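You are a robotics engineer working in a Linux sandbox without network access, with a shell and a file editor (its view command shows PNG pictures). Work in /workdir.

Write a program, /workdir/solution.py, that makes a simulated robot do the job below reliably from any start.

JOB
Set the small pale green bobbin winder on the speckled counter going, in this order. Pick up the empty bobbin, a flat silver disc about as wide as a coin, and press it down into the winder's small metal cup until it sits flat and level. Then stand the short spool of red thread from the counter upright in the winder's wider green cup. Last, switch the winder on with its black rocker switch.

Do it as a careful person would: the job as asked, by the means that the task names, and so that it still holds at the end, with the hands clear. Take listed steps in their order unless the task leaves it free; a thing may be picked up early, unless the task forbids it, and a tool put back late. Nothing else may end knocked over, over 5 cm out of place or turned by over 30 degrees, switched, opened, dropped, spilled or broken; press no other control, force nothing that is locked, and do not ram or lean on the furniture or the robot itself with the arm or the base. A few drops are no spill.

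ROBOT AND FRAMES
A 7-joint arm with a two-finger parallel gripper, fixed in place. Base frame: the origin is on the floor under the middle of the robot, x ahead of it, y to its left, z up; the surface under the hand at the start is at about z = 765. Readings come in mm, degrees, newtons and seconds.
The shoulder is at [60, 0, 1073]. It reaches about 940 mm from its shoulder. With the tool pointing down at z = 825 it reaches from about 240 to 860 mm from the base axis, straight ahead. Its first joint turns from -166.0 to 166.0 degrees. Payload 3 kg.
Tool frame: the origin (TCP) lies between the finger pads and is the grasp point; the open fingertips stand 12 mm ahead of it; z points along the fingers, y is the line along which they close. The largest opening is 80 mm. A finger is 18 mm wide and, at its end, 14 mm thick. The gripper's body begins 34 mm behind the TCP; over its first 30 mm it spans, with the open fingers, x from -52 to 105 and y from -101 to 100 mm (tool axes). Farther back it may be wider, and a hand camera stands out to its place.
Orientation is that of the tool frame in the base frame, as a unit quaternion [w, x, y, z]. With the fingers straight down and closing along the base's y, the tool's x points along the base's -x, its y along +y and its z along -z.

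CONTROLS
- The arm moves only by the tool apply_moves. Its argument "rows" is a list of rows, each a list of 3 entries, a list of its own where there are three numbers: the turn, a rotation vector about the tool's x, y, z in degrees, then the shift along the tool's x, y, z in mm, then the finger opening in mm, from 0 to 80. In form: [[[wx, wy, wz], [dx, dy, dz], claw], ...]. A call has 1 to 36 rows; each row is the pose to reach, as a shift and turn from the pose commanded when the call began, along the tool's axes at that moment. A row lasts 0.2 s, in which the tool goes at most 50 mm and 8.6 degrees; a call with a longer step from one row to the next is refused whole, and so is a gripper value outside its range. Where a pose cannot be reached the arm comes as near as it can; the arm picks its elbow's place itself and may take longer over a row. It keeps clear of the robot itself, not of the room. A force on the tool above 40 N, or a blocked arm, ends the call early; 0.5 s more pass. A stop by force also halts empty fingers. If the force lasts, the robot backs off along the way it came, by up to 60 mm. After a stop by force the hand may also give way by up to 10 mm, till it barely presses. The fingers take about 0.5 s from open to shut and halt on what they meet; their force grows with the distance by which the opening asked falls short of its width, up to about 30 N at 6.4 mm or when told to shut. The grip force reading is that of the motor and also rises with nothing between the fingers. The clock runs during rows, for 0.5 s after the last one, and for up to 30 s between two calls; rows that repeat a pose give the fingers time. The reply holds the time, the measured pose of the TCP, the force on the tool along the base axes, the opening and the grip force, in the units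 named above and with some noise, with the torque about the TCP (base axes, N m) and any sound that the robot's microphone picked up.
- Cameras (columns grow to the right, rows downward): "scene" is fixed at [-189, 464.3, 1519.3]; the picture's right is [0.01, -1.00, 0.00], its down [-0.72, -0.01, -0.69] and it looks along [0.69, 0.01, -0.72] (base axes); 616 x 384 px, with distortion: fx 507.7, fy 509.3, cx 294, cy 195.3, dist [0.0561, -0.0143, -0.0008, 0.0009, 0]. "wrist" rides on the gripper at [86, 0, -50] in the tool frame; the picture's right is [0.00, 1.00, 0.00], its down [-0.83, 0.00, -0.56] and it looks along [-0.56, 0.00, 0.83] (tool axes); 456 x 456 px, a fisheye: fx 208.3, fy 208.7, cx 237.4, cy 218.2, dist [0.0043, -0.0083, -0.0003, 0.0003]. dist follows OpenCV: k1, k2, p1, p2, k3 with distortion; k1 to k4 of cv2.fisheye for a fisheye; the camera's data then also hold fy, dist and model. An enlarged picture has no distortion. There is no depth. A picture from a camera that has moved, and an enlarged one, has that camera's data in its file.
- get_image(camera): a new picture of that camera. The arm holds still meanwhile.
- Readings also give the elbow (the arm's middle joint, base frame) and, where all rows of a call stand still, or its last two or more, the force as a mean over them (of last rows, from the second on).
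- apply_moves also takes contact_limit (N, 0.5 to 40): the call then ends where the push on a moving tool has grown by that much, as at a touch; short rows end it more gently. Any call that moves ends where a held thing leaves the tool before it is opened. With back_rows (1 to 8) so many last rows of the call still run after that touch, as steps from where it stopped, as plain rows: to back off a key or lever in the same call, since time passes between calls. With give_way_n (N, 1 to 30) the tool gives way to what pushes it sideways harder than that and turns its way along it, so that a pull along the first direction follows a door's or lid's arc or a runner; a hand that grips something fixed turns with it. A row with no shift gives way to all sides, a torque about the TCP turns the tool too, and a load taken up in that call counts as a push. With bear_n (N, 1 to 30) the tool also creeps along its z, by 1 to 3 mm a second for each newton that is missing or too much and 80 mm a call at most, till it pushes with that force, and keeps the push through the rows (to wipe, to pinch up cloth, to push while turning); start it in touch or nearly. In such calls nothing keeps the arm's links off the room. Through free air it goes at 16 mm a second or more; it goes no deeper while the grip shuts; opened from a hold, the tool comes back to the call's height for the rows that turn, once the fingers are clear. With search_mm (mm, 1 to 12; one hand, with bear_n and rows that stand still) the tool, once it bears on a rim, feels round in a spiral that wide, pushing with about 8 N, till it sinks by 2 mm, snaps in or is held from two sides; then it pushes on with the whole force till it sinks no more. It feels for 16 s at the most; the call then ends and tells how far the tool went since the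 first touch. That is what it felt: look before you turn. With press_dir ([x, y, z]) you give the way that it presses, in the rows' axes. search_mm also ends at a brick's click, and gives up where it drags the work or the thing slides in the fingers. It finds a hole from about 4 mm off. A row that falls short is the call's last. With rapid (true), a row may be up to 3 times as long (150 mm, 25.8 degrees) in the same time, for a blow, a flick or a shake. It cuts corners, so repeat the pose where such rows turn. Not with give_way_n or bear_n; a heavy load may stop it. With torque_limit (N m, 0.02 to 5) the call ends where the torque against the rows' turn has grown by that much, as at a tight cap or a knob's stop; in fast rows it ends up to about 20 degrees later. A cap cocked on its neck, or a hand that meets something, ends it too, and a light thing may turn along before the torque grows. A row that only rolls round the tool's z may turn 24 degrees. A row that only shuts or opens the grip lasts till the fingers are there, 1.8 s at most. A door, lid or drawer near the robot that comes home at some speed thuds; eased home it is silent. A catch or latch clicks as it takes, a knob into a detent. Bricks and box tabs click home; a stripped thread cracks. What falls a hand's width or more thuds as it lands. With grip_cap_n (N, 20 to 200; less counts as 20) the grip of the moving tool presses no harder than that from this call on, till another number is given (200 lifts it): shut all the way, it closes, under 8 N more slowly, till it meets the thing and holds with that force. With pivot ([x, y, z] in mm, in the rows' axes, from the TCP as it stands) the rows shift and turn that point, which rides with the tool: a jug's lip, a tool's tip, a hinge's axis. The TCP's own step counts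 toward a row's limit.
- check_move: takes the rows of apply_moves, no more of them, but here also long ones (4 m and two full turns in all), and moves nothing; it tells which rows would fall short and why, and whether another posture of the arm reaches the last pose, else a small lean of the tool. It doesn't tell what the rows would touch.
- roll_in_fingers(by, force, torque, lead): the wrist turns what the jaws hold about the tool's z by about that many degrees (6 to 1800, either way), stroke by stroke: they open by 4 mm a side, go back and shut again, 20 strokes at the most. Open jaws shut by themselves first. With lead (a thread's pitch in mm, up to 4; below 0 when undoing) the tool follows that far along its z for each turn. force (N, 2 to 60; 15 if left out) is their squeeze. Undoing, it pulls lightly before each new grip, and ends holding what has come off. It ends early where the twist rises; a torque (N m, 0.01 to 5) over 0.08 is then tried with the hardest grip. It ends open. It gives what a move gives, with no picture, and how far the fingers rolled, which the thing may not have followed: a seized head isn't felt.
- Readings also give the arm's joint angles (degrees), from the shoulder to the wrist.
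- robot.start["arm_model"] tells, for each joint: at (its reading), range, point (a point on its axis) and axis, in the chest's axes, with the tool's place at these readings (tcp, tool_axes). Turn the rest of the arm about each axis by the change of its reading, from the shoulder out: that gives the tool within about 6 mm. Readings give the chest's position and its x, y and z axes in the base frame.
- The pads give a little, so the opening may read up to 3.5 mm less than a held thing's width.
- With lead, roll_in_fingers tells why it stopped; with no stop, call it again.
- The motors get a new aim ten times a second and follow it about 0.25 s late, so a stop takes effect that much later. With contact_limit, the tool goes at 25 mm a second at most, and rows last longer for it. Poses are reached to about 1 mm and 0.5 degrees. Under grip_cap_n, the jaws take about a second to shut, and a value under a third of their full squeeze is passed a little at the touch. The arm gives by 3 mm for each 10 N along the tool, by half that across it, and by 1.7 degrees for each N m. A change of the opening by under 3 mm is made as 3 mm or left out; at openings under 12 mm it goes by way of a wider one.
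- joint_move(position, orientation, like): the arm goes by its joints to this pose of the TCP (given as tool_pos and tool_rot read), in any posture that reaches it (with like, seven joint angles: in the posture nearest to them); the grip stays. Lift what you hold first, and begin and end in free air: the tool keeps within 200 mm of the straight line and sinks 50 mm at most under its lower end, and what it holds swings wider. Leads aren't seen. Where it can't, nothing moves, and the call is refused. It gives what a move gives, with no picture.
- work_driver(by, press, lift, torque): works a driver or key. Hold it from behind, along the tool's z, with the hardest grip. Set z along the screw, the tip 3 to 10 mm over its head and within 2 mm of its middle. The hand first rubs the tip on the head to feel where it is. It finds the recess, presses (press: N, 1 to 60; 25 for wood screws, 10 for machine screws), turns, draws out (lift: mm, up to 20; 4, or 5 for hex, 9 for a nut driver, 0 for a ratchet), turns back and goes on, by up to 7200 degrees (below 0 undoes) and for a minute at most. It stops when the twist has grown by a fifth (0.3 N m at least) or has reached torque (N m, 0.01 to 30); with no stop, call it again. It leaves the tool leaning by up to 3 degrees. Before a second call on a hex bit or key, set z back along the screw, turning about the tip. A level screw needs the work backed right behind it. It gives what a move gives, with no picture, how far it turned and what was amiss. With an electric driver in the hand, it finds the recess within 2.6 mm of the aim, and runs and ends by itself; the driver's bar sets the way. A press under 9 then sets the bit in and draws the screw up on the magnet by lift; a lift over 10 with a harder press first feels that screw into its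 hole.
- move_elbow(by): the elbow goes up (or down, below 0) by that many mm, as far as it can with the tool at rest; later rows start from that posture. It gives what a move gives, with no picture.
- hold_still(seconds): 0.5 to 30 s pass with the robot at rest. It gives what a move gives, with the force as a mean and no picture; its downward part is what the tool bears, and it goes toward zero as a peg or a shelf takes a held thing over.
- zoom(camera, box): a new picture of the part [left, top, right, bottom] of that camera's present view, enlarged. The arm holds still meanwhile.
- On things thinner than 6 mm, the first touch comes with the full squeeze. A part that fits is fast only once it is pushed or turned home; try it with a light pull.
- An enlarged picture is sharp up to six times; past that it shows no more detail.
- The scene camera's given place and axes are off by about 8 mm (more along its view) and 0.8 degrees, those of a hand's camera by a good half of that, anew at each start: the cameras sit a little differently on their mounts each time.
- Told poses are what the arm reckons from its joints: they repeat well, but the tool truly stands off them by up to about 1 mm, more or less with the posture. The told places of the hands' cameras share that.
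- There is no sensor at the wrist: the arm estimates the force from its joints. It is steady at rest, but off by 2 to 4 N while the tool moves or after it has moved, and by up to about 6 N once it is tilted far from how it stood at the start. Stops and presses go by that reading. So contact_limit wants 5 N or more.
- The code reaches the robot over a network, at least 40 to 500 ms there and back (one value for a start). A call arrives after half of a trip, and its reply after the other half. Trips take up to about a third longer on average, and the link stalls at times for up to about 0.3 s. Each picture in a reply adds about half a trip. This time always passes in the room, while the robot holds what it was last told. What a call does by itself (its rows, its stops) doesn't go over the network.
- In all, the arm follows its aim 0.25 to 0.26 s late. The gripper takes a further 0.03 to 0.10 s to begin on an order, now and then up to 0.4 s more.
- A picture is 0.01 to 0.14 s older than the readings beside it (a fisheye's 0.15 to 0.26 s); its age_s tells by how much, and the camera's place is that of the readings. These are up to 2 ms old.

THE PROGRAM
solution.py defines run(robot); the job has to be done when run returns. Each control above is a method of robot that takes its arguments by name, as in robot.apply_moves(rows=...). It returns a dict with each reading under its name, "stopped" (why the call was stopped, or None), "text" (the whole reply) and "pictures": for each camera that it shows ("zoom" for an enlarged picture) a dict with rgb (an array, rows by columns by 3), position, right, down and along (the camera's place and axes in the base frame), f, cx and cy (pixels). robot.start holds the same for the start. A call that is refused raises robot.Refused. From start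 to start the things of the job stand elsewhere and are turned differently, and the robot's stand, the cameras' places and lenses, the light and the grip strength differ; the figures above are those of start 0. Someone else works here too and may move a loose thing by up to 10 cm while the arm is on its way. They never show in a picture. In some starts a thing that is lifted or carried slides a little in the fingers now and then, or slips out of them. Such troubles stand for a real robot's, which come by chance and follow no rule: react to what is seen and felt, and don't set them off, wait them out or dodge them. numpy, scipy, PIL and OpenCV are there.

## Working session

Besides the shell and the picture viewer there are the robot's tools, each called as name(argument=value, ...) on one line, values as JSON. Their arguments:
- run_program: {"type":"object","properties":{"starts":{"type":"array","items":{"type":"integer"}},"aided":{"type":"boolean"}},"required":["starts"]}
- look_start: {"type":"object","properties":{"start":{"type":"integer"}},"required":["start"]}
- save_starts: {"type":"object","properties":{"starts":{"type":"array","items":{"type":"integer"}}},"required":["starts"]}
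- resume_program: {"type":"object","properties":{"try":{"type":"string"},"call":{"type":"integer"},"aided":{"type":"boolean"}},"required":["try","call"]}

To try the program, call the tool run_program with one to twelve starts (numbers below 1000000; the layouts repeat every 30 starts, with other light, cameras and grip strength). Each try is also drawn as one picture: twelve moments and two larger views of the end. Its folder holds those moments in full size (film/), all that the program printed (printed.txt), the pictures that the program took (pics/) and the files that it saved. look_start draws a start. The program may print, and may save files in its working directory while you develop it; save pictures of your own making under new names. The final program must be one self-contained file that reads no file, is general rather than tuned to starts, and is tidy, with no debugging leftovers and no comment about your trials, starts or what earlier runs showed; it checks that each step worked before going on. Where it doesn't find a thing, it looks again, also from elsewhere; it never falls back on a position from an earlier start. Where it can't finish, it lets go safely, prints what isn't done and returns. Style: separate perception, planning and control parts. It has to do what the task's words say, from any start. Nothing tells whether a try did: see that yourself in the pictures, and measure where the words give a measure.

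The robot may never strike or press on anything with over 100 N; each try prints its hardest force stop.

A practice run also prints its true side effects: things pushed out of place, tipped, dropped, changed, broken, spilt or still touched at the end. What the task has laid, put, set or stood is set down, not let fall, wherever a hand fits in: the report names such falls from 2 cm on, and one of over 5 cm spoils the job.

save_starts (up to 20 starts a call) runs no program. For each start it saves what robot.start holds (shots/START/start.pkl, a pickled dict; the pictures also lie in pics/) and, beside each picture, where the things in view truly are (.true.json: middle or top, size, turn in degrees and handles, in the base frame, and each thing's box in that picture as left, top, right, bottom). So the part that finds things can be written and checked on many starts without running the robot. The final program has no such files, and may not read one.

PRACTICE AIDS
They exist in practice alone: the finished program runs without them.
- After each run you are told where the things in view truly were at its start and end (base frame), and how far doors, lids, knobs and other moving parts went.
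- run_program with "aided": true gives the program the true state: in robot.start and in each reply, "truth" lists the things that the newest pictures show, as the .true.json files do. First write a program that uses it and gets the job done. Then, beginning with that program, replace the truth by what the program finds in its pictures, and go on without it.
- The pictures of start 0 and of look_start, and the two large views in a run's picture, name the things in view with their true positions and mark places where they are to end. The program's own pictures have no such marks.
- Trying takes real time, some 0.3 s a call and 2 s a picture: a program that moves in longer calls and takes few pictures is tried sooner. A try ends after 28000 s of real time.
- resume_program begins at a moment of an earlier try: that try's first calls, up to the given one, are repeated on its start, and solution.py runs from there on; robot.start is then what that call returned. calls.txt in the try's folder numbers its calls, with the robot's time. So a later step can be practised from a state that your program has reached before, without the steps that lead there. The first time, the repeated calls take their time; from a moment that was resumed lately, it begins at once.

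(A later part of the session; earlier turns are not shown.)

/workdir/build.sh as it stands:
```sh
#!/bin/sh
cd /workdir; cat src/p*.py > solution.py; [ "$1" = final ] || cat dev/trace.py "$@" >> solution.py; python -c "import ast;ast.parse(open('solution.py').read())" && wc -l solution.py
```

```bash
cd /workdir && cat src/p3b_planner.py dev/trace.py dev/tr.sh
```

```text
@dataclass(frozen=True, eq=False)
class Plan:
    """A working pose, and the route to the place from which the hand enters it."""
    pose: Pose
    route: list
    opening: float
    cost: float


@dataclass(frozen=True, eq=False)
class Stance:
    """How the arm might stand, to plan from there."""
    pose: Pose
    joints: np.ndarray
    width: float


class Planner:
    """Chooses hand poses and routes that keep the hand, its load and the forearm off the things around.

    A load is a Thing in the tool's frame.
    """
    WIDE_GAP, SAFE_GAP, LEAST_GAP = 25.0, 12.0, 4.0
    HOVER, STAND_OFF, OVER_RIM, OVER_COUNTER = 52.0, 62.0, 16.0, 20.0
    EASY_PITCH, PITCHES_AT_CUP = 20.0, (-12.0, 45.0)

    def __init__(self, arm, model, world):
        self.arm, self.model, self.world = arm, model, world

    def yaws_at(self, p, through=None, step=10.0):
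        """Headings of the hand that the last joint allows at a place, spaced so that they pass through the given one."""
        facing = 180.0 + heading(p - self.model.shoulder)
        yaws = (self.world.winder.yaw if through is None else through) + np.arange(-720.0, 721.0, step)
        return yaws[(facing - 115 < yaws) & (yaws < facing + 215)]

    def facing_winder(self, p, turned=0.0):
        """The heading that has the camera toward the back of the winder."""
        return self.yaws_at(p)[-1] - 60 + wrap(self.world.winder.yaw + 90 - self.yaws_at(p)[-1] + 60) + turned

    def crowding(self, clear):
        return max(0.0, self.WIDE_GAP - clear) + 3 * max(0.0, self.SAFE_GAP - clear)

    def strain(self, joints, poses, clear):
        """The cost of the arm's postures and of the gaps along the poses (None if it won't do), and the last joints."""
        end, forearm, room = self.model.follow(joints, poses)
        clear = min(clear, *((solid.distance(forearm[..., :3]) - forearm[..., 3]).min() for solid in self.world.solids()))
        if room < 2.0 or clear < self.LEAST_GAP:
            return None, end
        return self.crowding(clear) + max(0.0, 10.0 - room) + 0.6 * max(0.0, abs(end[2]) - 45.0), end

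    def detours(self, start, goal):
        yield []
        middle = start.towards(goal, 0.5)
        for side in (70, -70):
            yield [middle.shifted(level(heading(goal.p - start.p) + 90) * side)]
        for spot in ((30, -230), (40, -130), (-40, -300)):
            hub = at_height(self.world.winder.to_base((*spot, 0)), max(start.p[2], goal.p[2]))
            yield [replace(middle, p=hub)]
            yield [replace(start, p=hub), replace(goal, p=hub)]

    def routes(self, goal, opening, load=None):
        """Yields (cost, poses, last joints) for ways to the goal that rise over what is in between, but no higher."""
        start, balls = self.arm.pose, np.vstack([HAND_BALLS, finger_balls(opening)])
        solids, margin = self.world.solids(), self.WIDE_GAP
        if load is not None:
            balls = np.vstack([balls, np.pad(load.surface(), ((0, 0), (0, 1)))])
            solids, margin = self.world.solids(load.kind), self.OVER_RIM
        at_ends = [gap(balls, [start, goal], [solid]).min() for solid in solids]
        if gap(balls, [goal], solids)[0] < 0:
            return
        for vias in self.detours(start, goal):
            line = [start] + steps_through([start, *vias, goal], 16.0, 7.0)
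            if load is not None:
                line = [replace(pose, p=at_height(pose.p, min(start.p[2], goal.p[2]))) for pose in line]
            points, lifts, index = riding(balls, line), np.zeros(len(line)), np.arange(len(line))
            lifts[[0, -1]] = start.p[2] - line[0].p[2], goal.p[2] - line[-1].p[2]
            for _ in range(2):
                lifts += np.max([solid.lift_to_clear(points + UP * lifts[:, None, None],
                                                     balls[:, 3] + np.clip(end - 1.0, 1.0, margin)).max(axis=1)
                                 for solid, end in zip(solids, at_ends)], axis=0)
                lifts = (lifts - 12.0 * np.maximum(abs(index[:, None] - index) - 1, 0)).max(axis=1)
            path = [start, *(pose.shifted(UP * lift) for pose, lift in zip(line, lifts)), goal]
            steps = steps_through(path, 25.0, 10.0)
            clear = min(gap(balls, steps, [solid]).min() + max(0.0, margin - end) for solid, end in zip(solids, at_ends))
            cost, joints = self.strain(self.arm.joints, steps, clear + self.WIDE_GAP - margin)
            if cost is not None and clear > margin - 8.0:
                length = sum(np.linalg.norm(b.p - a.p) for a, b in zip(path, path[1:]))
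                cost += 0.04 * (length - np.linalg.norm(goal.p - start.p)) + (0.02 if load is None else 0.2) * lifts.mean()
                yield cost, path[1:], joints
                if cost < 8.0:
                    return

    def route(self, goal, load=None):
        """The best way to the goal with the fingers as they are, or None."""
        return min(self.routes(goal, self.arm.width, load), key=lambda found: found[0], default=(0, None))[1]

    def choose(self, options, opening, rise, back=0.0, touches=(), load=None, routed=True):
        """The best of (cost, working pose) options. Each is entered from that rise above and that far behind it."""
        if not options:
            return None
        ignored = [name for name in touches if isinstance(name, Kind)] + ([load.kind] if load else [])
        stations = ((0, 0), (0.5, 0), (1, 0), (1, 0.5), (1, 1))[:5 if back else 3]
        poses = [pose.shifted(UP * up * rise - level(pose.yaw) * away * back) for _, pose in options for up, away in stations]
        gaps = np.minimum(gap(HAND_BALLS, poses, self.world.solids(*ignored)),
                          gap(finger_balls(opening), poses, self.world.solids(*ignored, *touches)) + 4.0)
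        gaps = gaps.reshape(len(options), -1).min(axis=1)
        queue = [(cost + self.crowding(clear), k, 0, None) for k, ((cost, _), clear) in enumerate(zip(options, gaps))
                 if clear >= self.LEAST_GAP]
        heapq.heapify(queue)
        routings = 0
        while queue:
            cost, k, stage, route = heapq.heappop(queue)
            pose = options[k][1]
            way_in = [pose.shifted(UP * rise - level(pose.yaw) * back), pose.shifted(UP * rise), pose]
            if stage == (2 if routed else 1):
                return Plan(pose, route, opening, cost + 10)
            if stage == 0:
                near = self.model.follow(self.arm.joints, self.arm.pose.steps_to(way_in[0], 60.0, 20.0))[0]
                found = [(0.0, None, near)]
            else:
                routings += 1
                found = self.routes(way_in[0], opening, load) if routings <= 12 else []
            for effort, route, joints in sorted(found, key=lambda way: way[0]):
                strain = self.strain(joints, steps_through(way_in, 25.0, 10.0), gaps[k])[0]
                if strain is not None:
                    heapq.heappush(queue, (options[k][0] + strain + 0.2 * effort - 10 * stage, k, stage + 1, route))
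                    break
        return None

    def elbow_swing(self, hub, make_plan, cost):
        """Joint angles at the hub with the elbow swung aside so that make_plan gets under that cost; or None."""
        joints, best = self.model.follow(self.arm.joints, self.arm.pose.steps_to(hub, 25.0, 10.0))[0], None
        for third in (25.0, 45.0, 0.0, -30.0):
            swung = self.model.swung(joints, hub, third)
            plan = make_plan(Planner(Stance(hub, swung, self.arm.width), self.model, self.world))
            if plan is not None and plan.cost < cost:
                cost, best = plan.cost - 5.0, swung
        return best

    def grasp(self, thing):
        """A grasp across the thing; where room is short, with the fingers less open and more ways to turn the hand."""
        for spare, step in ((22, 10), (12, 5)):
            options = self.grips_on_end(thing, step) if abs(thing.axis[2]) > 0.978 else self.grips_on_side(thing, step)
            plan = self.choose(options, 2 * thing.kind.radius + spare, self.HOVER, touches=(thing.kind, "counter"))
            if plan is not None:
                return plan
        return None

    def grips_on_end(self, thing, step):
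        """Grips on a thing that stands. One that stands on its head is taken so that it can be laid over."""
        options, wanted = [], self.EASY_PITCH if thing.axis[2] > 0 else 50.0
        pitches = range(-10, 41, 10) if step == 10 else range(-20, 56, 5)
        for yaw, pitch in itertools.product(self.yaws_at(thing.centre, step=step), pitches):
            tcp = at_height(thing.centre + level(yaw) * 0.075 * pitch, thing.lowest + thing.kind.free_foot + tip_drop(pitch))
            cost = 1.1 * abs(pitch - wanted) + 0.05 * abs(yaw - self.facing_winder(tcp, -30))
            options.append((cost + 30 * (not self.PITCHES_AT_CUP[0] <= pitch <= self.PITCHES_AT_CUP[1]), Pose(tcp, yaw, pitch)))
        return options

    def grips_on_side(self, thing, step, only_righting=False):
        """Grips on a thing that lies or leans, best such that the hand can then pitch it upright."""
        kind, options = thing.kind, []
        for yaw, pitch in itertools.product(self.yaws_at(thing.centre, heading(thing.axis), 180.0), range(-10, 51, step)):
            lean = thing.lean(yaw) if kind is SPOOL else -thing.tilt
            left = abs(pitch - lean - np.clip(pitch - lean, -30.0, 45.0))
            tcp = thing.centre + thing.axis * (10.0 if kind is SPOOL and left < kind.safe_lean else 0.0)
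            pose = Pose(at_height(tcp, max(tcp[2], thing.lowest + 3.0 + tip_drop(pitch))), yaw, pitch)
            if left < kind.safe_lean:
                options.append((0.5 * left, pose))
            elif not only_righting and (kind is SPOOL or pitch < 25):
                options.append((80 + abs(pitch - 10), pose))
        return options

    @staticmethod
    def upright_pitch(load):
        return -load.carried_by(Pose(np.zeros(3), 0.0)).lean(0.0)

    def seat(self, load, yaw, pitch):
        """The pose at which the load's foot is on the floor of its cup."""
        cup, pose = load.kind.cup, Pose(np.zeros(3), yaw, pitch)
        return pose.shifted(self.world.winder.to_base(cup.at(cup.floor)) - load.carried_by(pose).foot)

    def insertion(self, load):
        cup, pitch = load.kind.cup, self.upright_pitch(load)
        if not self.PITCHES_AT_CUP[0] <= pitch <= self.PITCHES_AT_CUP[1]:
            return None
        place = self.world.winder.to_base(cup.at(cup.floor))
        options = [(0.15 * abs(yaw - self.facing_winder(place)), self.seat(load, yaw, pitch)) for yaw in self.yaws_at(place)]
        return self.choose(options, 2 * load.kind.radius + 14, cup.rim - cup.floor + self.OVER_RIM, self.STAND_OFF,
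                           touches=("winder",), load=load)

    def set_down(self, load):
        """A free place on the counter: upright if the hand can do that, else lying so that the next grasp can."""
        kind, opening, upright = load.kind, 2 * load.kind.radius + 14, self.upright_pitch(load)
        pitches = np.arange(-30.0, 46.0, 5.0)
        stands = abs(pitches - upright).min() < kind.safe_lean
        off = abs(pitches - upright) if stands else abs(abs(wrap(pitches - upright)) - 90)
        choices = [(off[k], pitches[k]) for k in np.argsort(off)[:5] if not stands or off[k] < kind.safe_lean]
        spots = self.world.winder.to_base(lattice(range(-80, 140, 35), range(-330, -110, 35), (10,)))
        room = np.min([solid.distance(spots) for solid in self.world.solids(kind, "counter")], axis=0)
        for k in np.argsort(0.15 * np.linalg.norm(spots - self.arm.pose.p, axis=1) - np.minimum(room, 90))[:8]:
            options = []
            for yaw in self.yaws_at(spots[k], step=20.0):
                if stands or self.can_be_righted(load.carried_by(Pose(spots[k], yaw, choices[0][1]))):
                    for cost, pitch in choices:
                        lowest = min(load.carried_by(Pose(np.zeros(3), yaw, pitch)).lowest, -tip_drop(pitch))
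                        options.append((cost + 0.05 * abs(yaw - self.arm.pose.yaw),
                                        Pose(at_height(spots[k], COUNTER_Z - lowest), yaw, pitch)))
            plan = self.choose(options, opening, self.OVER_COUNTER, touches=("counter",), load=load)
            if plan is not None:
                return plan
        return None

    def can_be_righted(self, thing):
        """Whether, once it lies on the counter with its present heading, a grip can stand it up."""
        lying = Thing(thing.kind, at_height(thing.centre, COUNTER_Z + thing.kind.radius), level(heading(thing.axis)))
        return self.choose(self.grips_on_side(lying, 10, only_righting=True), 2 * thing.kind.radius + 22, self.HOVER,
                           touches=(thing.kind, "counter"), routed=False) is not None

    def switch_press(self):
        """A pose with the shut fingertips' lowest edge on the rocker's "I" end."""
        place = self.world.winder.to_base(ROCKER_ON_END)
        options = [(cost + 0.15 * abs(yaw - self.facing_winder(place)),
                    Pose(place + UP * tip_drop(pitch) + level(yaw) * (4.3 if pitch == 20 else 1.8), yaw, pitch))
                   for yaw in self.yaws_at(place) for cost, pitch in ((0, 20), (10, 30))]
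        return self.choose(options, 0.0, 25.0, touches=("winder",))

# ---- development tracing
import pickle as _pk, time as _tm, traceback as _tb
_LOG=[]; _OUT=[]; _ST={'tag':'','truth':None,'F':None,'t':0}
def _say(*a): _OUT.append('%5.1f '%_ST['t']+' '.join(str(x) for x in a))
def _loc(p): return (_ST['F'] or _ST['job'].world.winder).to_local(np.array(p,float)).round(1).tolist()
def _tr(kind):
    t=_ST['truth']
    if not t or kind not in(BOBBIN,SPOOL): return ''
    x=t[0 if kind is BOBBIN else 2]; return ' TRUE %s tilt %s'%(_loc(x['centre']),x['tilt'])
def _fmt(x):
    if isinstance(x,Thing):
        if np.linalg.norm(x.centre)<150:
            y=x.carried_by(_ST['job'].arm.measured_pose); return 'load%s lean %.1f at %s'%(x.centre.round(1).tolist(),y.lean(_ST['job'].arm.pose.yaw),_loc(y.centre))+_tr(x.kind)
        return '%s %s tilt %.0f hd %.0f'%(x.kind.name,_loc(x.centre),x.tilt,heading(x.axis)-_ST['job'].world.winder.yaw)+_tr(x.kind)
    if isinstance(x,Plan): return 'plan %s cost %.0f yaw %.0f pitch %.0f top %.0f'%(_loc(x.pose.p),x.cost,x.pose.yaw-_ST['job'].world.winder.yaw,x.pose.pitch,max([p.p[2] for p in x.route or [x.pose]])-765)
    if isinstance(x,Frame): return 'frame %s %.1f'%(_loc(x.origin),x.yaw-(_ST['F'].yaw if _ST['F'] else 0))
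    if isinstance(x,np.ndarray) and x.shape==(3,): return str(_loc(x))
    if isinstance(x,np.ndarray): return str(x.round(2).tolist())
    if isinstance(x,(tuple,list)): return '('+', '.join(_fmt(y) for y in x)+')'
    if isinstance(x,(float,np.floating)): return '%.2f'%x
    return str(x)
class _Rec:
    def __init__(s,robot): s._r=robot; s.start=robot.start; s.Refused=robot.Refused; _LOG.append(('start',{},robot.start,'')); s.see(robot.start)
    def see(s,r):
        t=r.get('truth'); _ST['t']=r.get('time_s',_ST['t'])
        if t:
            if _ST['F'] is None: _ST['F']=Frame(np.array(t[1]['top'])-turn(UP*t[1]['yaw'])@[38,5,0],t[1]['yaw'])
            _ST['truth']=t
    def __getattr__(s,n):
        f=getattr(s._r,n)
        def call(**k):
            r=f(**k); _LOG.append((n,k,r,_ST['tag'])); s.see(r)
            if n=='apply_moves' and (r['stopped'] or 'heard' in r['text'] or 'short' in r['text']):
                _say('  #%d'%(len(_LOG)-1),'stop:',(r['stopped'] or '')[:62],_loc(r['tool_pos']),'w',r['gripper_width'],[l for l in r['text'].splitlines() if l.startswith('heard') or 'short' in l])
            return r
        return call
def _wrap(owner,name,show=True,tag=True):
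    f=getattr(owner,name) if owner else globals()[name]
    def g(*a,**k):
        old=_ST['tag']
        if tag: _ST['tag']=old+'/'+name+''.join(':'+x.name.split()[-1] for x in a if isinstance(x,Kind))
        t=_tm.process_time()
        try: r=f(*a,**k)
        finally: _ST['tag']=old
        if show: _say('#%d'%(len(_LOG)-1),old.split('/')[-1]+'.'+name,'->',_fmt(r),'(%.0fs)'%(_tm.process_time()-t) if _tm.process_time()-t>3 else '')
        return r
    setattr(owner,name,g) if owner else globals().__setitem__(name,g)
for _n in('survey','load','pick_up','insert','set_down','let_go','both_seated','switch_on','search','withdraw'): _wrap(Job,_n,_n in('insert','both_seated'))
for _n in('rough_winder','exact_winder','cup','inspect','scan','load','lamp'): _wrap(Eyes,_n)
for _n in('insertion','set_down','switch_press'): _wrap(Planner,_n)
_wrap(None,'calibrate'); _wrap(None,'find_landmark')
_grasp=Planner.grasp
def _g(self,thing):
    r=_grasp(self,thing)
    if isinstance(self.arm,Arm): _say('grasp ->',_fmt(r))
    return r
Planner.grasp=_g
_wrap(Planner,'elbow_swing')
_td=Arm.touch_down
def _t(self,z,force):
    _td(self,z,force); _say('#%d'%(len(_LOG)-1),'touch dz %.1f'%(self.position[2]-z-5),'xy err',(self.position-self.pose.p)[:2].round(1),'joints',self.joints.round())
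Arm.touch_down=_t
_ji=Job.__init__
def _j(self,robot): _ji(self,robot); _ST['job']=self
Job.__init__=_j
_run=run
def run(robot):
    rec=_Rec(robot)
    try: _run(rec)
    except Exception: _say(_tb.format_exc()); print(_tb.format_exc()[-600:])
    finally:
        _pk.dump(_LOG,open('log.pkl','wb')); open('trace.txt','w').write('\n'.join(_OUT)+'\n'); np.save('mount.npy',_ST['job'].eyes.mount)
#!/bin/sh
# compact trace
for r in "$@"; do echo "== $r"; grep -v 'find_landmark\|calibrate\|scan:.*inspect -> None' /workdir/runs/$r/trace.txt | sed 's/stopped in //; s/ tilt 0 hd [-0-9]*//; s/ tilt 0 *$//; s/the force on the tool //; s/\.0,/,/g; s/\.0\]/]/g; s/ \+/ /g' | cut -c1-170; done
```

```bash
cd /workdir && ./build.sh && ls runs | tail -5
```

```text
1573 solution.py
012_start101
012_start107
012_start110
012_start94
013_start94
```

run_program(starts=[94,90,102,106], aided=true)

```text
start 94: the program ran to its end; ended at 54 s after 34 calls; force stops 0; side effects: none; picture: runs/014_start94/film.png
truly, at the start (base frame, mm): empty bobbin middle [688.0, 200.0, 771.0], turned -112.0 degrees; bobbin winder bobbin seat top [765.0, 82.0, 811.0], turned -90.0 degrees; thread spool middle [386.0, -74.0, 786.0], turned -89.0 degrees; bobbin winder spool holder top [770.0, 155.0, 808.0], turned -90.0 degrees; bobbin winder power switch middle [735.0, 120.0, 813.0], turned to -7.0 degrees (shut -7.0, open 7.0); sewing machine handwheel middle [660.0, 276.0, 985.0], turned to 0.0 degrees (shut 0.0, open 360.0); sewing machine stitch dial middle [590.0, 355.0, 915.0], turned to 0.0 degrees (shut 0.0, open 70.0); thread spool middle [670.0, 400.0, 1071.0], turned 0.0 degrees; sewing machine middle [673.0, 490.0, 915.0], turned -90.0 degrees; sewing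 machine power switch middle [660.0, 285.0, 805.0], turned to -7.0 degrees (shut -7.0, open 7.0); sewing machine foot lever middle [660.0, 559.0, 933.0], turned to 0.2 degrees (shut 0.0, open 40.0); thread spool middle [510.0, 50.0, 786.0], turned 0.0 degrees; sewing machine reverse button middle [607.0, 640.0, 985.0], slid to -0.0 (shut 0.0, open 3.0); leather bookmark middle [420.0, 520.0, 766.0], turned -90.0 degrees; sewing machine start button middle [607.0, 640.0, 950.0], slid to -0.0 (shut 0.0, open 3.0)
truly, at the end (base frame, mm): empty bobbin middle [688.0, 200.0, 771.0], turned -112.0 degrees; bobbin winder bobbin seat top [765.0, 82.0, 811.0], turned -90.0 degrees; thread spool middle [386.0, -74.0, 786.0], turned -89.0 degrees; bobbin winder spool holder top [770.0, 155.0, 808.0], turned -90.0 degrees; bobbin winder power switch middle [735.0, 120.0, 813.0], turned to -7.0 degrees (shut -7.0, open 7.0); thread spool middle [510.0, 50.0, 786.0], turned 0.0 degrees; sewing machine handwheel middle [660.0, 276.0, 985.0], turned to 0.0 degrees (shut 0.0, open 360.0); sewing machine stitch dial middle [590.0, 355.0, 915.0], turned to 0.0 degrees (shut 0.0, open 70.0); laminator reverse button middle [700.0, -95.0, 858.0], slid to -0.0 (shut 0.0, open 3.0); sewing machine power switch middle [660.0, 285.0, 805.0], turned to -7.0 degrees (shut -7.0, open 7.0); thread spool middle [670.0, 400.0, 1071.0], turned 0.0 degrees; bobbin winder spindle cup middle [765.0, 82.0, 811.0], turned to 0.0 degrees (shut 0.0, open 360.0); bobbin winder middle [760.0, 120.0, 794.0], turned -90.0 degrees; card in a laminating pouch middle [520.0, -230.0, 795.0], turned -90.0 degrees; sewing machine middle [673.0, 490.0, 915.0], turned -90.0 degrees
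truly, parts that move: bobbin winder power switch turns from -7 (shut) to 7 (open) degrees: -7 at the start, -7 to -7 on the way, -7 at the end; sewing machine handwheel turns from 0 (shut) to 360 (open) degrees: 0 at the start, 0 to 0 on the way, 0 at the end; sewing machine stitch dial turns from 0 (shut) to 70 (open) degrees: 0 at the start, 0 to 0 on the way, 0 at the end; sewing machine power switch turns from -7 (shut) to 7 (open) degrees: -7 at the start, -7 to -7 on the way, -7 at the end; sewing machine foot lever turns from 0 (shut) to 40 (open) degrees: 0.2 at the start, 0.2 to 0.2 on the way, 0.2 at the end; sewing machine reverse button slides from 0 (shut) to 3 (open) mm: -0 at the start, -0 to -0 on the way, -0 at the end; sewing machine start button slides from 0 (shut) to 3 (open) mm: -0 at the start, -0 to -0 on the way, -0 at the end; laminator reverse button slides from 0 (shut) to 3 (open) mm: -0 at the start, -0 to -0 on the way, -0 at the end
Stopped because the hand does not fit at the bobbin. Not done: seat the bobbin in the metal cup; stand the red spool in the green cup; switch the winder on.

start 90: the program ran to its end; ended at 158 s after 140 calls; force stops 0; side effects: none; picture: runs/014_start90/film.png
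truly, at the start (base frame, mm): empty bobbin middle [356.0, 610.0, 771.0], turned -159.0 degrees; bobbin winder bobbin seat top [448.0, 634.0, 811.0], turned -45.0 degrees; thread spool middle [195.0, 621.0, 786.0], turned -74.0 degrees; bobbin winder spool holder top [400.0, 689.0, 808.0], turned -45.0 degrees; bobbin winder power switch middle [400.0, 640.0, 813.0], turned to -7.0 degrees (shut -7.0, open 7.0); card in a laminating pouch middle [495.0, 240.0, 795.0], turned -45.0 degrees; laminator reverse button middle [527.0, 463.0, 858.0], slid to -0.0 (shut 0.0, open 3.0); thread spool middle [290.0, 431.0, 786.0], turned 45.0 degrees; laminator middle [615.0, 361.0, 810.0], turned -45.0 degrees
truly, at the end (base frame, mm): empty bobbin middle [447.0, 636.0, 817.0], turned 134.0 degrees; bobbin winder bobbin seat top [448.0, 634.0, 811.0], turned -112.0 degrees; thread spool middle [399.0, 690.0, 829.0], turned -136.0 degrees; bobbin winder spool holder top [400.0, 689.0, 808.0], turned -45.0 degrees; bobbin winder power switch middle [399.0, 640.0, 813.0], turned to 7.0 degrees (shut -7.0, open 7.0); thread spool middle [290.0, 431.0, 786.0], turned 45.0 degrees; sewing machine handwheel middle [236.0, 698.0, 985.0], turned to 0.0 degrees (shut 0.0, open 360.0); sewing machine power switch middle [230.0, 704.0, 805.0], turned to -7.0 degrees (shut -7.0, open 7.0); bobbin winder spindle cup middle [448.0, 634.0, 811.0], turned to 3173.2 degrees (shut 0.0, open 360.0); bobbin winder middle [417.0, 658.0, 794.0], turned -45.0 degrees; sewing machine stitch dial middle [131.0, 704.0, 915.0], turned to 0.0 degrees (shut 0.0, open 70.0); laminator reverse button middle [527.0, 463.0, 858.0], slid to -0.0 (shut 0.0, open 3.0); card in a laminating pouch middle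 [495.0, 240.0, 795.0], turned -45.0 degrees; sewing machine middle [94.0, 857.0, 915.0], turned -45.0 degrees; laminator middle [615.0, 361.0, 810.0], turned -45.0 degrees; bobbin winder cord middle [566.0, 761.0, 796.0]
truly, parts that move: bobbin winder power switch turns from -7 (shut) to 7 (open) degrees: -7 at the start, -7 to 7 on the way, 7 at the end; laminator reverse button slides from 0 (shut) to 3 (open) mm: -0 at the start, -0 to -0 on the way, -0 at the end; sewing machine handwheel turns from 0 (shut) to 360 (open) degrees: 0 at the start, 0 to 0 on the way, 0 at the end; sewing machine stitch dial turns from 0 (shut) to 70 (open) degrees: 0 at the start, 0 to 0 on the way, 0 at the end; sewing machine power switch turns from -7 (shut) to 7 (open) degrees: -7 at the start, -7 to -7 on the way, -7 at the end; bobbin winder spindle cup turns from 0 (shut) to 360 (open) degrees: 0 at the start, 0 to 3173.2 on the way, 3173.2 at the end; thread drawer slides from 0 (shut) to 379 (open) mm: 0 at the start, 0 to 0 on the way, 0 at the end; sewing machine bobbin door turns from 0 (shut) to 92 (open) degrees: 0 at the start, 0 to 0 on the way, 0 at the end
Done: the bobbin and the spool are in their cups and the winder runs.

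start 102: the program ran to its end; ended at 200 s after 151 calls; force stops 0; side effects: none; picture: runs/014_start102/film.png
truly, at the start (base frame, mm): empty bobbin middle [107.0, 414.0, 771.0], turned 162.0 degrees; bobbin winder bobbin seat top [483.0, 599.0, 811.0], turned -45.0 degrees; thread spool middle [491.0, 434.0, 786.0], turned -62.0 degrees; bobbin winder spool holder top [435.0, 654.0, 808.0], turned -45.0 degrees; bobbin winder power switch middle [435.0, 605.0, 813.0], turned to -7.0 degrees (shut -7.0, open 7.0); thread spool middle [325.0, 396.0, 786.0], turned 45.0 degrees; sewing machine handwheel middle [271.0, 662.0, 985.0], turned to 0.0 degrees (shut 0.0, open 360.0); laminator reverse button middle [562.0, 428.0, 858.0], slid to -0.0 (shut 0.0, open 3.0); sewing machine stitch dial middle [166.0, 668.0, 915.0], turned to 0.0 degrees (shut 0.0, open 70.0); bobbin winder spindle cup middle [483.0, 599.0, 811.0], turned to 0.0 degrees (shut 0.0, open 360.0); thread spool middle [191.0, 757.0, 1071.0], turned 45.0 degrees; card in a laminating pouch middle [530.0, 205.0, 795.0], turned -45.0 degrees; sewing machine power switch middle [265.0, 668.0, 805.0], turned to -7.0 degrees (shut -7.0, open 7.0); bobbin winder middle [453.0, 622.0, 794.0], turned -45.0 degrees
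truly, at the end (base frame, mm): empty bobbin middle [483.0, 599.0, 817.0], turned -101.0 degrees; bobbin winder bobbin seat top [483.0, 599.0, 811.0], turned 7.0 degrees; thread spool middle [436.0, 655.0, 829.0], turned -127.0 degrees; bobbin winder spool holder top [435.0, 654.0, 808.0], turned -45.0 degrees; bobbin winder power switch middle [435.0, 604.0, 813.0], turned to 7.0 degrees (shut -7.0, open 7.0); thread spool middle [325.0, 396.0, 786.0], turned 45.0 degrees; sewing machine handwheel middle [271.0, 662.0, 985.0], turned to 0.0 degrees (shut 0.0, open 360.0); sewing machine power switch middle [265.0, 668.0, 805.0], turned to -7.0 degrees (shut -7.0, open 7.0); bobbin winder spindle cup middle [483.0, 599.0, 811.0], turned to 3291.7 degrees (shut 0.0, open 360.0); bobbin winder middle [453.0, 622.0, 794.0], turned -45.0 degrees; sewing machine stitch dial middle [166.0, 668.0, 915.0], turned to 0.0 degrees (shut 0.0, open 70.0); laminator reverse button middle [562.0, 428.0, 858.0], slid to -0.0 (shut 0.0, open 3.0); thread spool middle [191.0, 757.0, 1071.0], turned 45.0 degrees; card in a laminating pouch middle [530.0, 205.0, 795.0], turned -45.0 degrees; sewing machine middle [129.0, 822.0, 915.0], turned -45.0 degrees; laminator middle [651.0, 325.0, 810.0], turned -45.0 degrees
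truly, parts that move: bobbin winder power switch turns from -7 (shut) to 7 (open) degrees: -7 at the start, -7 to 7 on the way, 7 at the end; sewing machine handwheel turns from 0 (shut) to 360 (open) degrees: 0 at the start, 0 to 0 on the way, 0 at the end; laminator reverse button slides from 0 (shut) to 3 (open) mm: -0 at the start, -0 to -0 on the way, -0 at the end; sewing machine stitch dial turns from 0 (shut) to 70 (open) degrees: 0 at the start, 0 to 0 on the way, 0 at the end; bobbin winder spindle cup turns from 0 (shut) to 360 (open) degrees: 0 at the start, -1.7 to 3291.7 on the way, 3291.7 at the end; sewing machine power switch turns from -7 (shut) to 7 (open) degrees: -7 at the start, -7 to -7 on the way, -7 at the end
Done: the bobbin and the spool are in their cups and the winder runs.

start 106: the program ran to its end; ended at 97 s after 88 calls; force stops 0; side effects: none; picture: runs/014_start106/film.png
truly, at the start (base frame, mm): empty bobbin middle [292.0, 276.0, 771.0], turned 113.0 degrees; bobbin winder bobbin seat top [448.0, 634.0, 811.0], turned -45.0 degrees; thread spool middle [470.0, 515.0, 786.0], turned 17.0 degrees; bobbin winder spool holder top [400.0, 689.0, 808.0], turned -45.0 degrees; bobbin winder power switch middle [400.0, 640.0, 813.0], turned to -7.0 degrees (shut -7.0, open 7.0); sewing machine handwheel middle [236.0, 698.0, 985.0], turned to 0.0 degrees (shut 0.0, open 360.0); thread spool middle [290.0, 431.0, 786.0], turned 45.0 degrees; sewing machine stitch dial middle [131.0, 704.0, 915.0], turned to 0.0 degrees (shut 0.0, open 70.0); laminator reverse button middle [527.0, 463.0, 858.0], slid to -0.0 (shut 0.0, open 3.0); thread spool middle [156.0, 792.0, 1071.0], turned 45.0 degrees;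 bobbin winder spindle cup middle [448.0, 634.0, 811.0], turned to 0.0 degrees (shut 0.0, open 360.0)
truly, at the end (base frame, mm): empty bobbin middle [447.0, 635.0, 817.0], turned -22.0 degrees; bobbin winder bobbin seat top [448.0, 634.0, 811.0], turned 131.0 degrees; thread spool middle [401.0, 690.0, 829.0], turned 117.0 degrees; bobbin winder spool holder top [400.0, 689.0, 808.0], turned -45.0 degrees; bobbin winder power switch middle [399.0, 640.0, 813.0], turned to 7.0 degrees (shut -7.0, open 7.0); thread spool middle [290.0, 431.0, 786.0], turned 45.0 degrees; sewing machine handwheel middle [236.0, 698.0, 985.0], turned to 0.0 degrees (shut 0.0, open 360.0); sewing machine power switch middle [230.0, 704.0, 805.0], turned to -7.0 degrees (shut -7.0, open 7.0); bobbin winder spindle cup middle [448.0, 634.0, 811.0], turned to 3055.5 degrees (shut 0.0, open 360.0); bobbin winder middle [417.0, 658.0, 794.0], turned -45.0 degrees; sewing machine stitch dial middle [131.0, 704.0, 915.0], turned to 0.0 degrees (shut 0.0, open 70.0); laminator reverse button middle [527.0, 463.0, 858.0], slid to -0.0 (shut 0.0, open 3.0); thread spool middle [156.0, 792.0, 1071.0], turned 45.0 degrees; card in a laminating pouch middle [495.0, 240.0, 795.0], turned -45.0 degrees; sewing machine middle [94.0, 857.0, 915.0], turned -45.0 degrees; laminator middle [615.0, 360.0, 810.0], turned -45.0 degrees
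truly, parts that move: bobbin winder power switch turns from -7 (shut) to 7 (open) degrees: -7 at the start, -7 to 7 on the way, 7 at the end; sewing machine handwheel turns from 0 (shut) to 360 (open) degrees: 0 at the start, 0 to 0 on the way, 0 at the end; sewing machine stitch dial turns from 0 (shut) to 70 (open) degrees: 0 at the start, 0 to 0 on the way, 0 at the end; laminator reverse button slides from 0 (shut) to 3 (open) mm: -0 at the start, -0 to -0 on the way, -0 at the end; bobbin winder spindle cup turns from 0 (shut) to 360 (open) degrees: 0 at the start, -5.2 to 3055.5 on the way, 3055.5 at the end; sewing machine power switch turns from -7 (shut) to 7 (open) degrees: -7 at the start, -7 to -7 on the way, -7 at the end
Done: the bobbin and the spool are in their cups and the winder runs.
```

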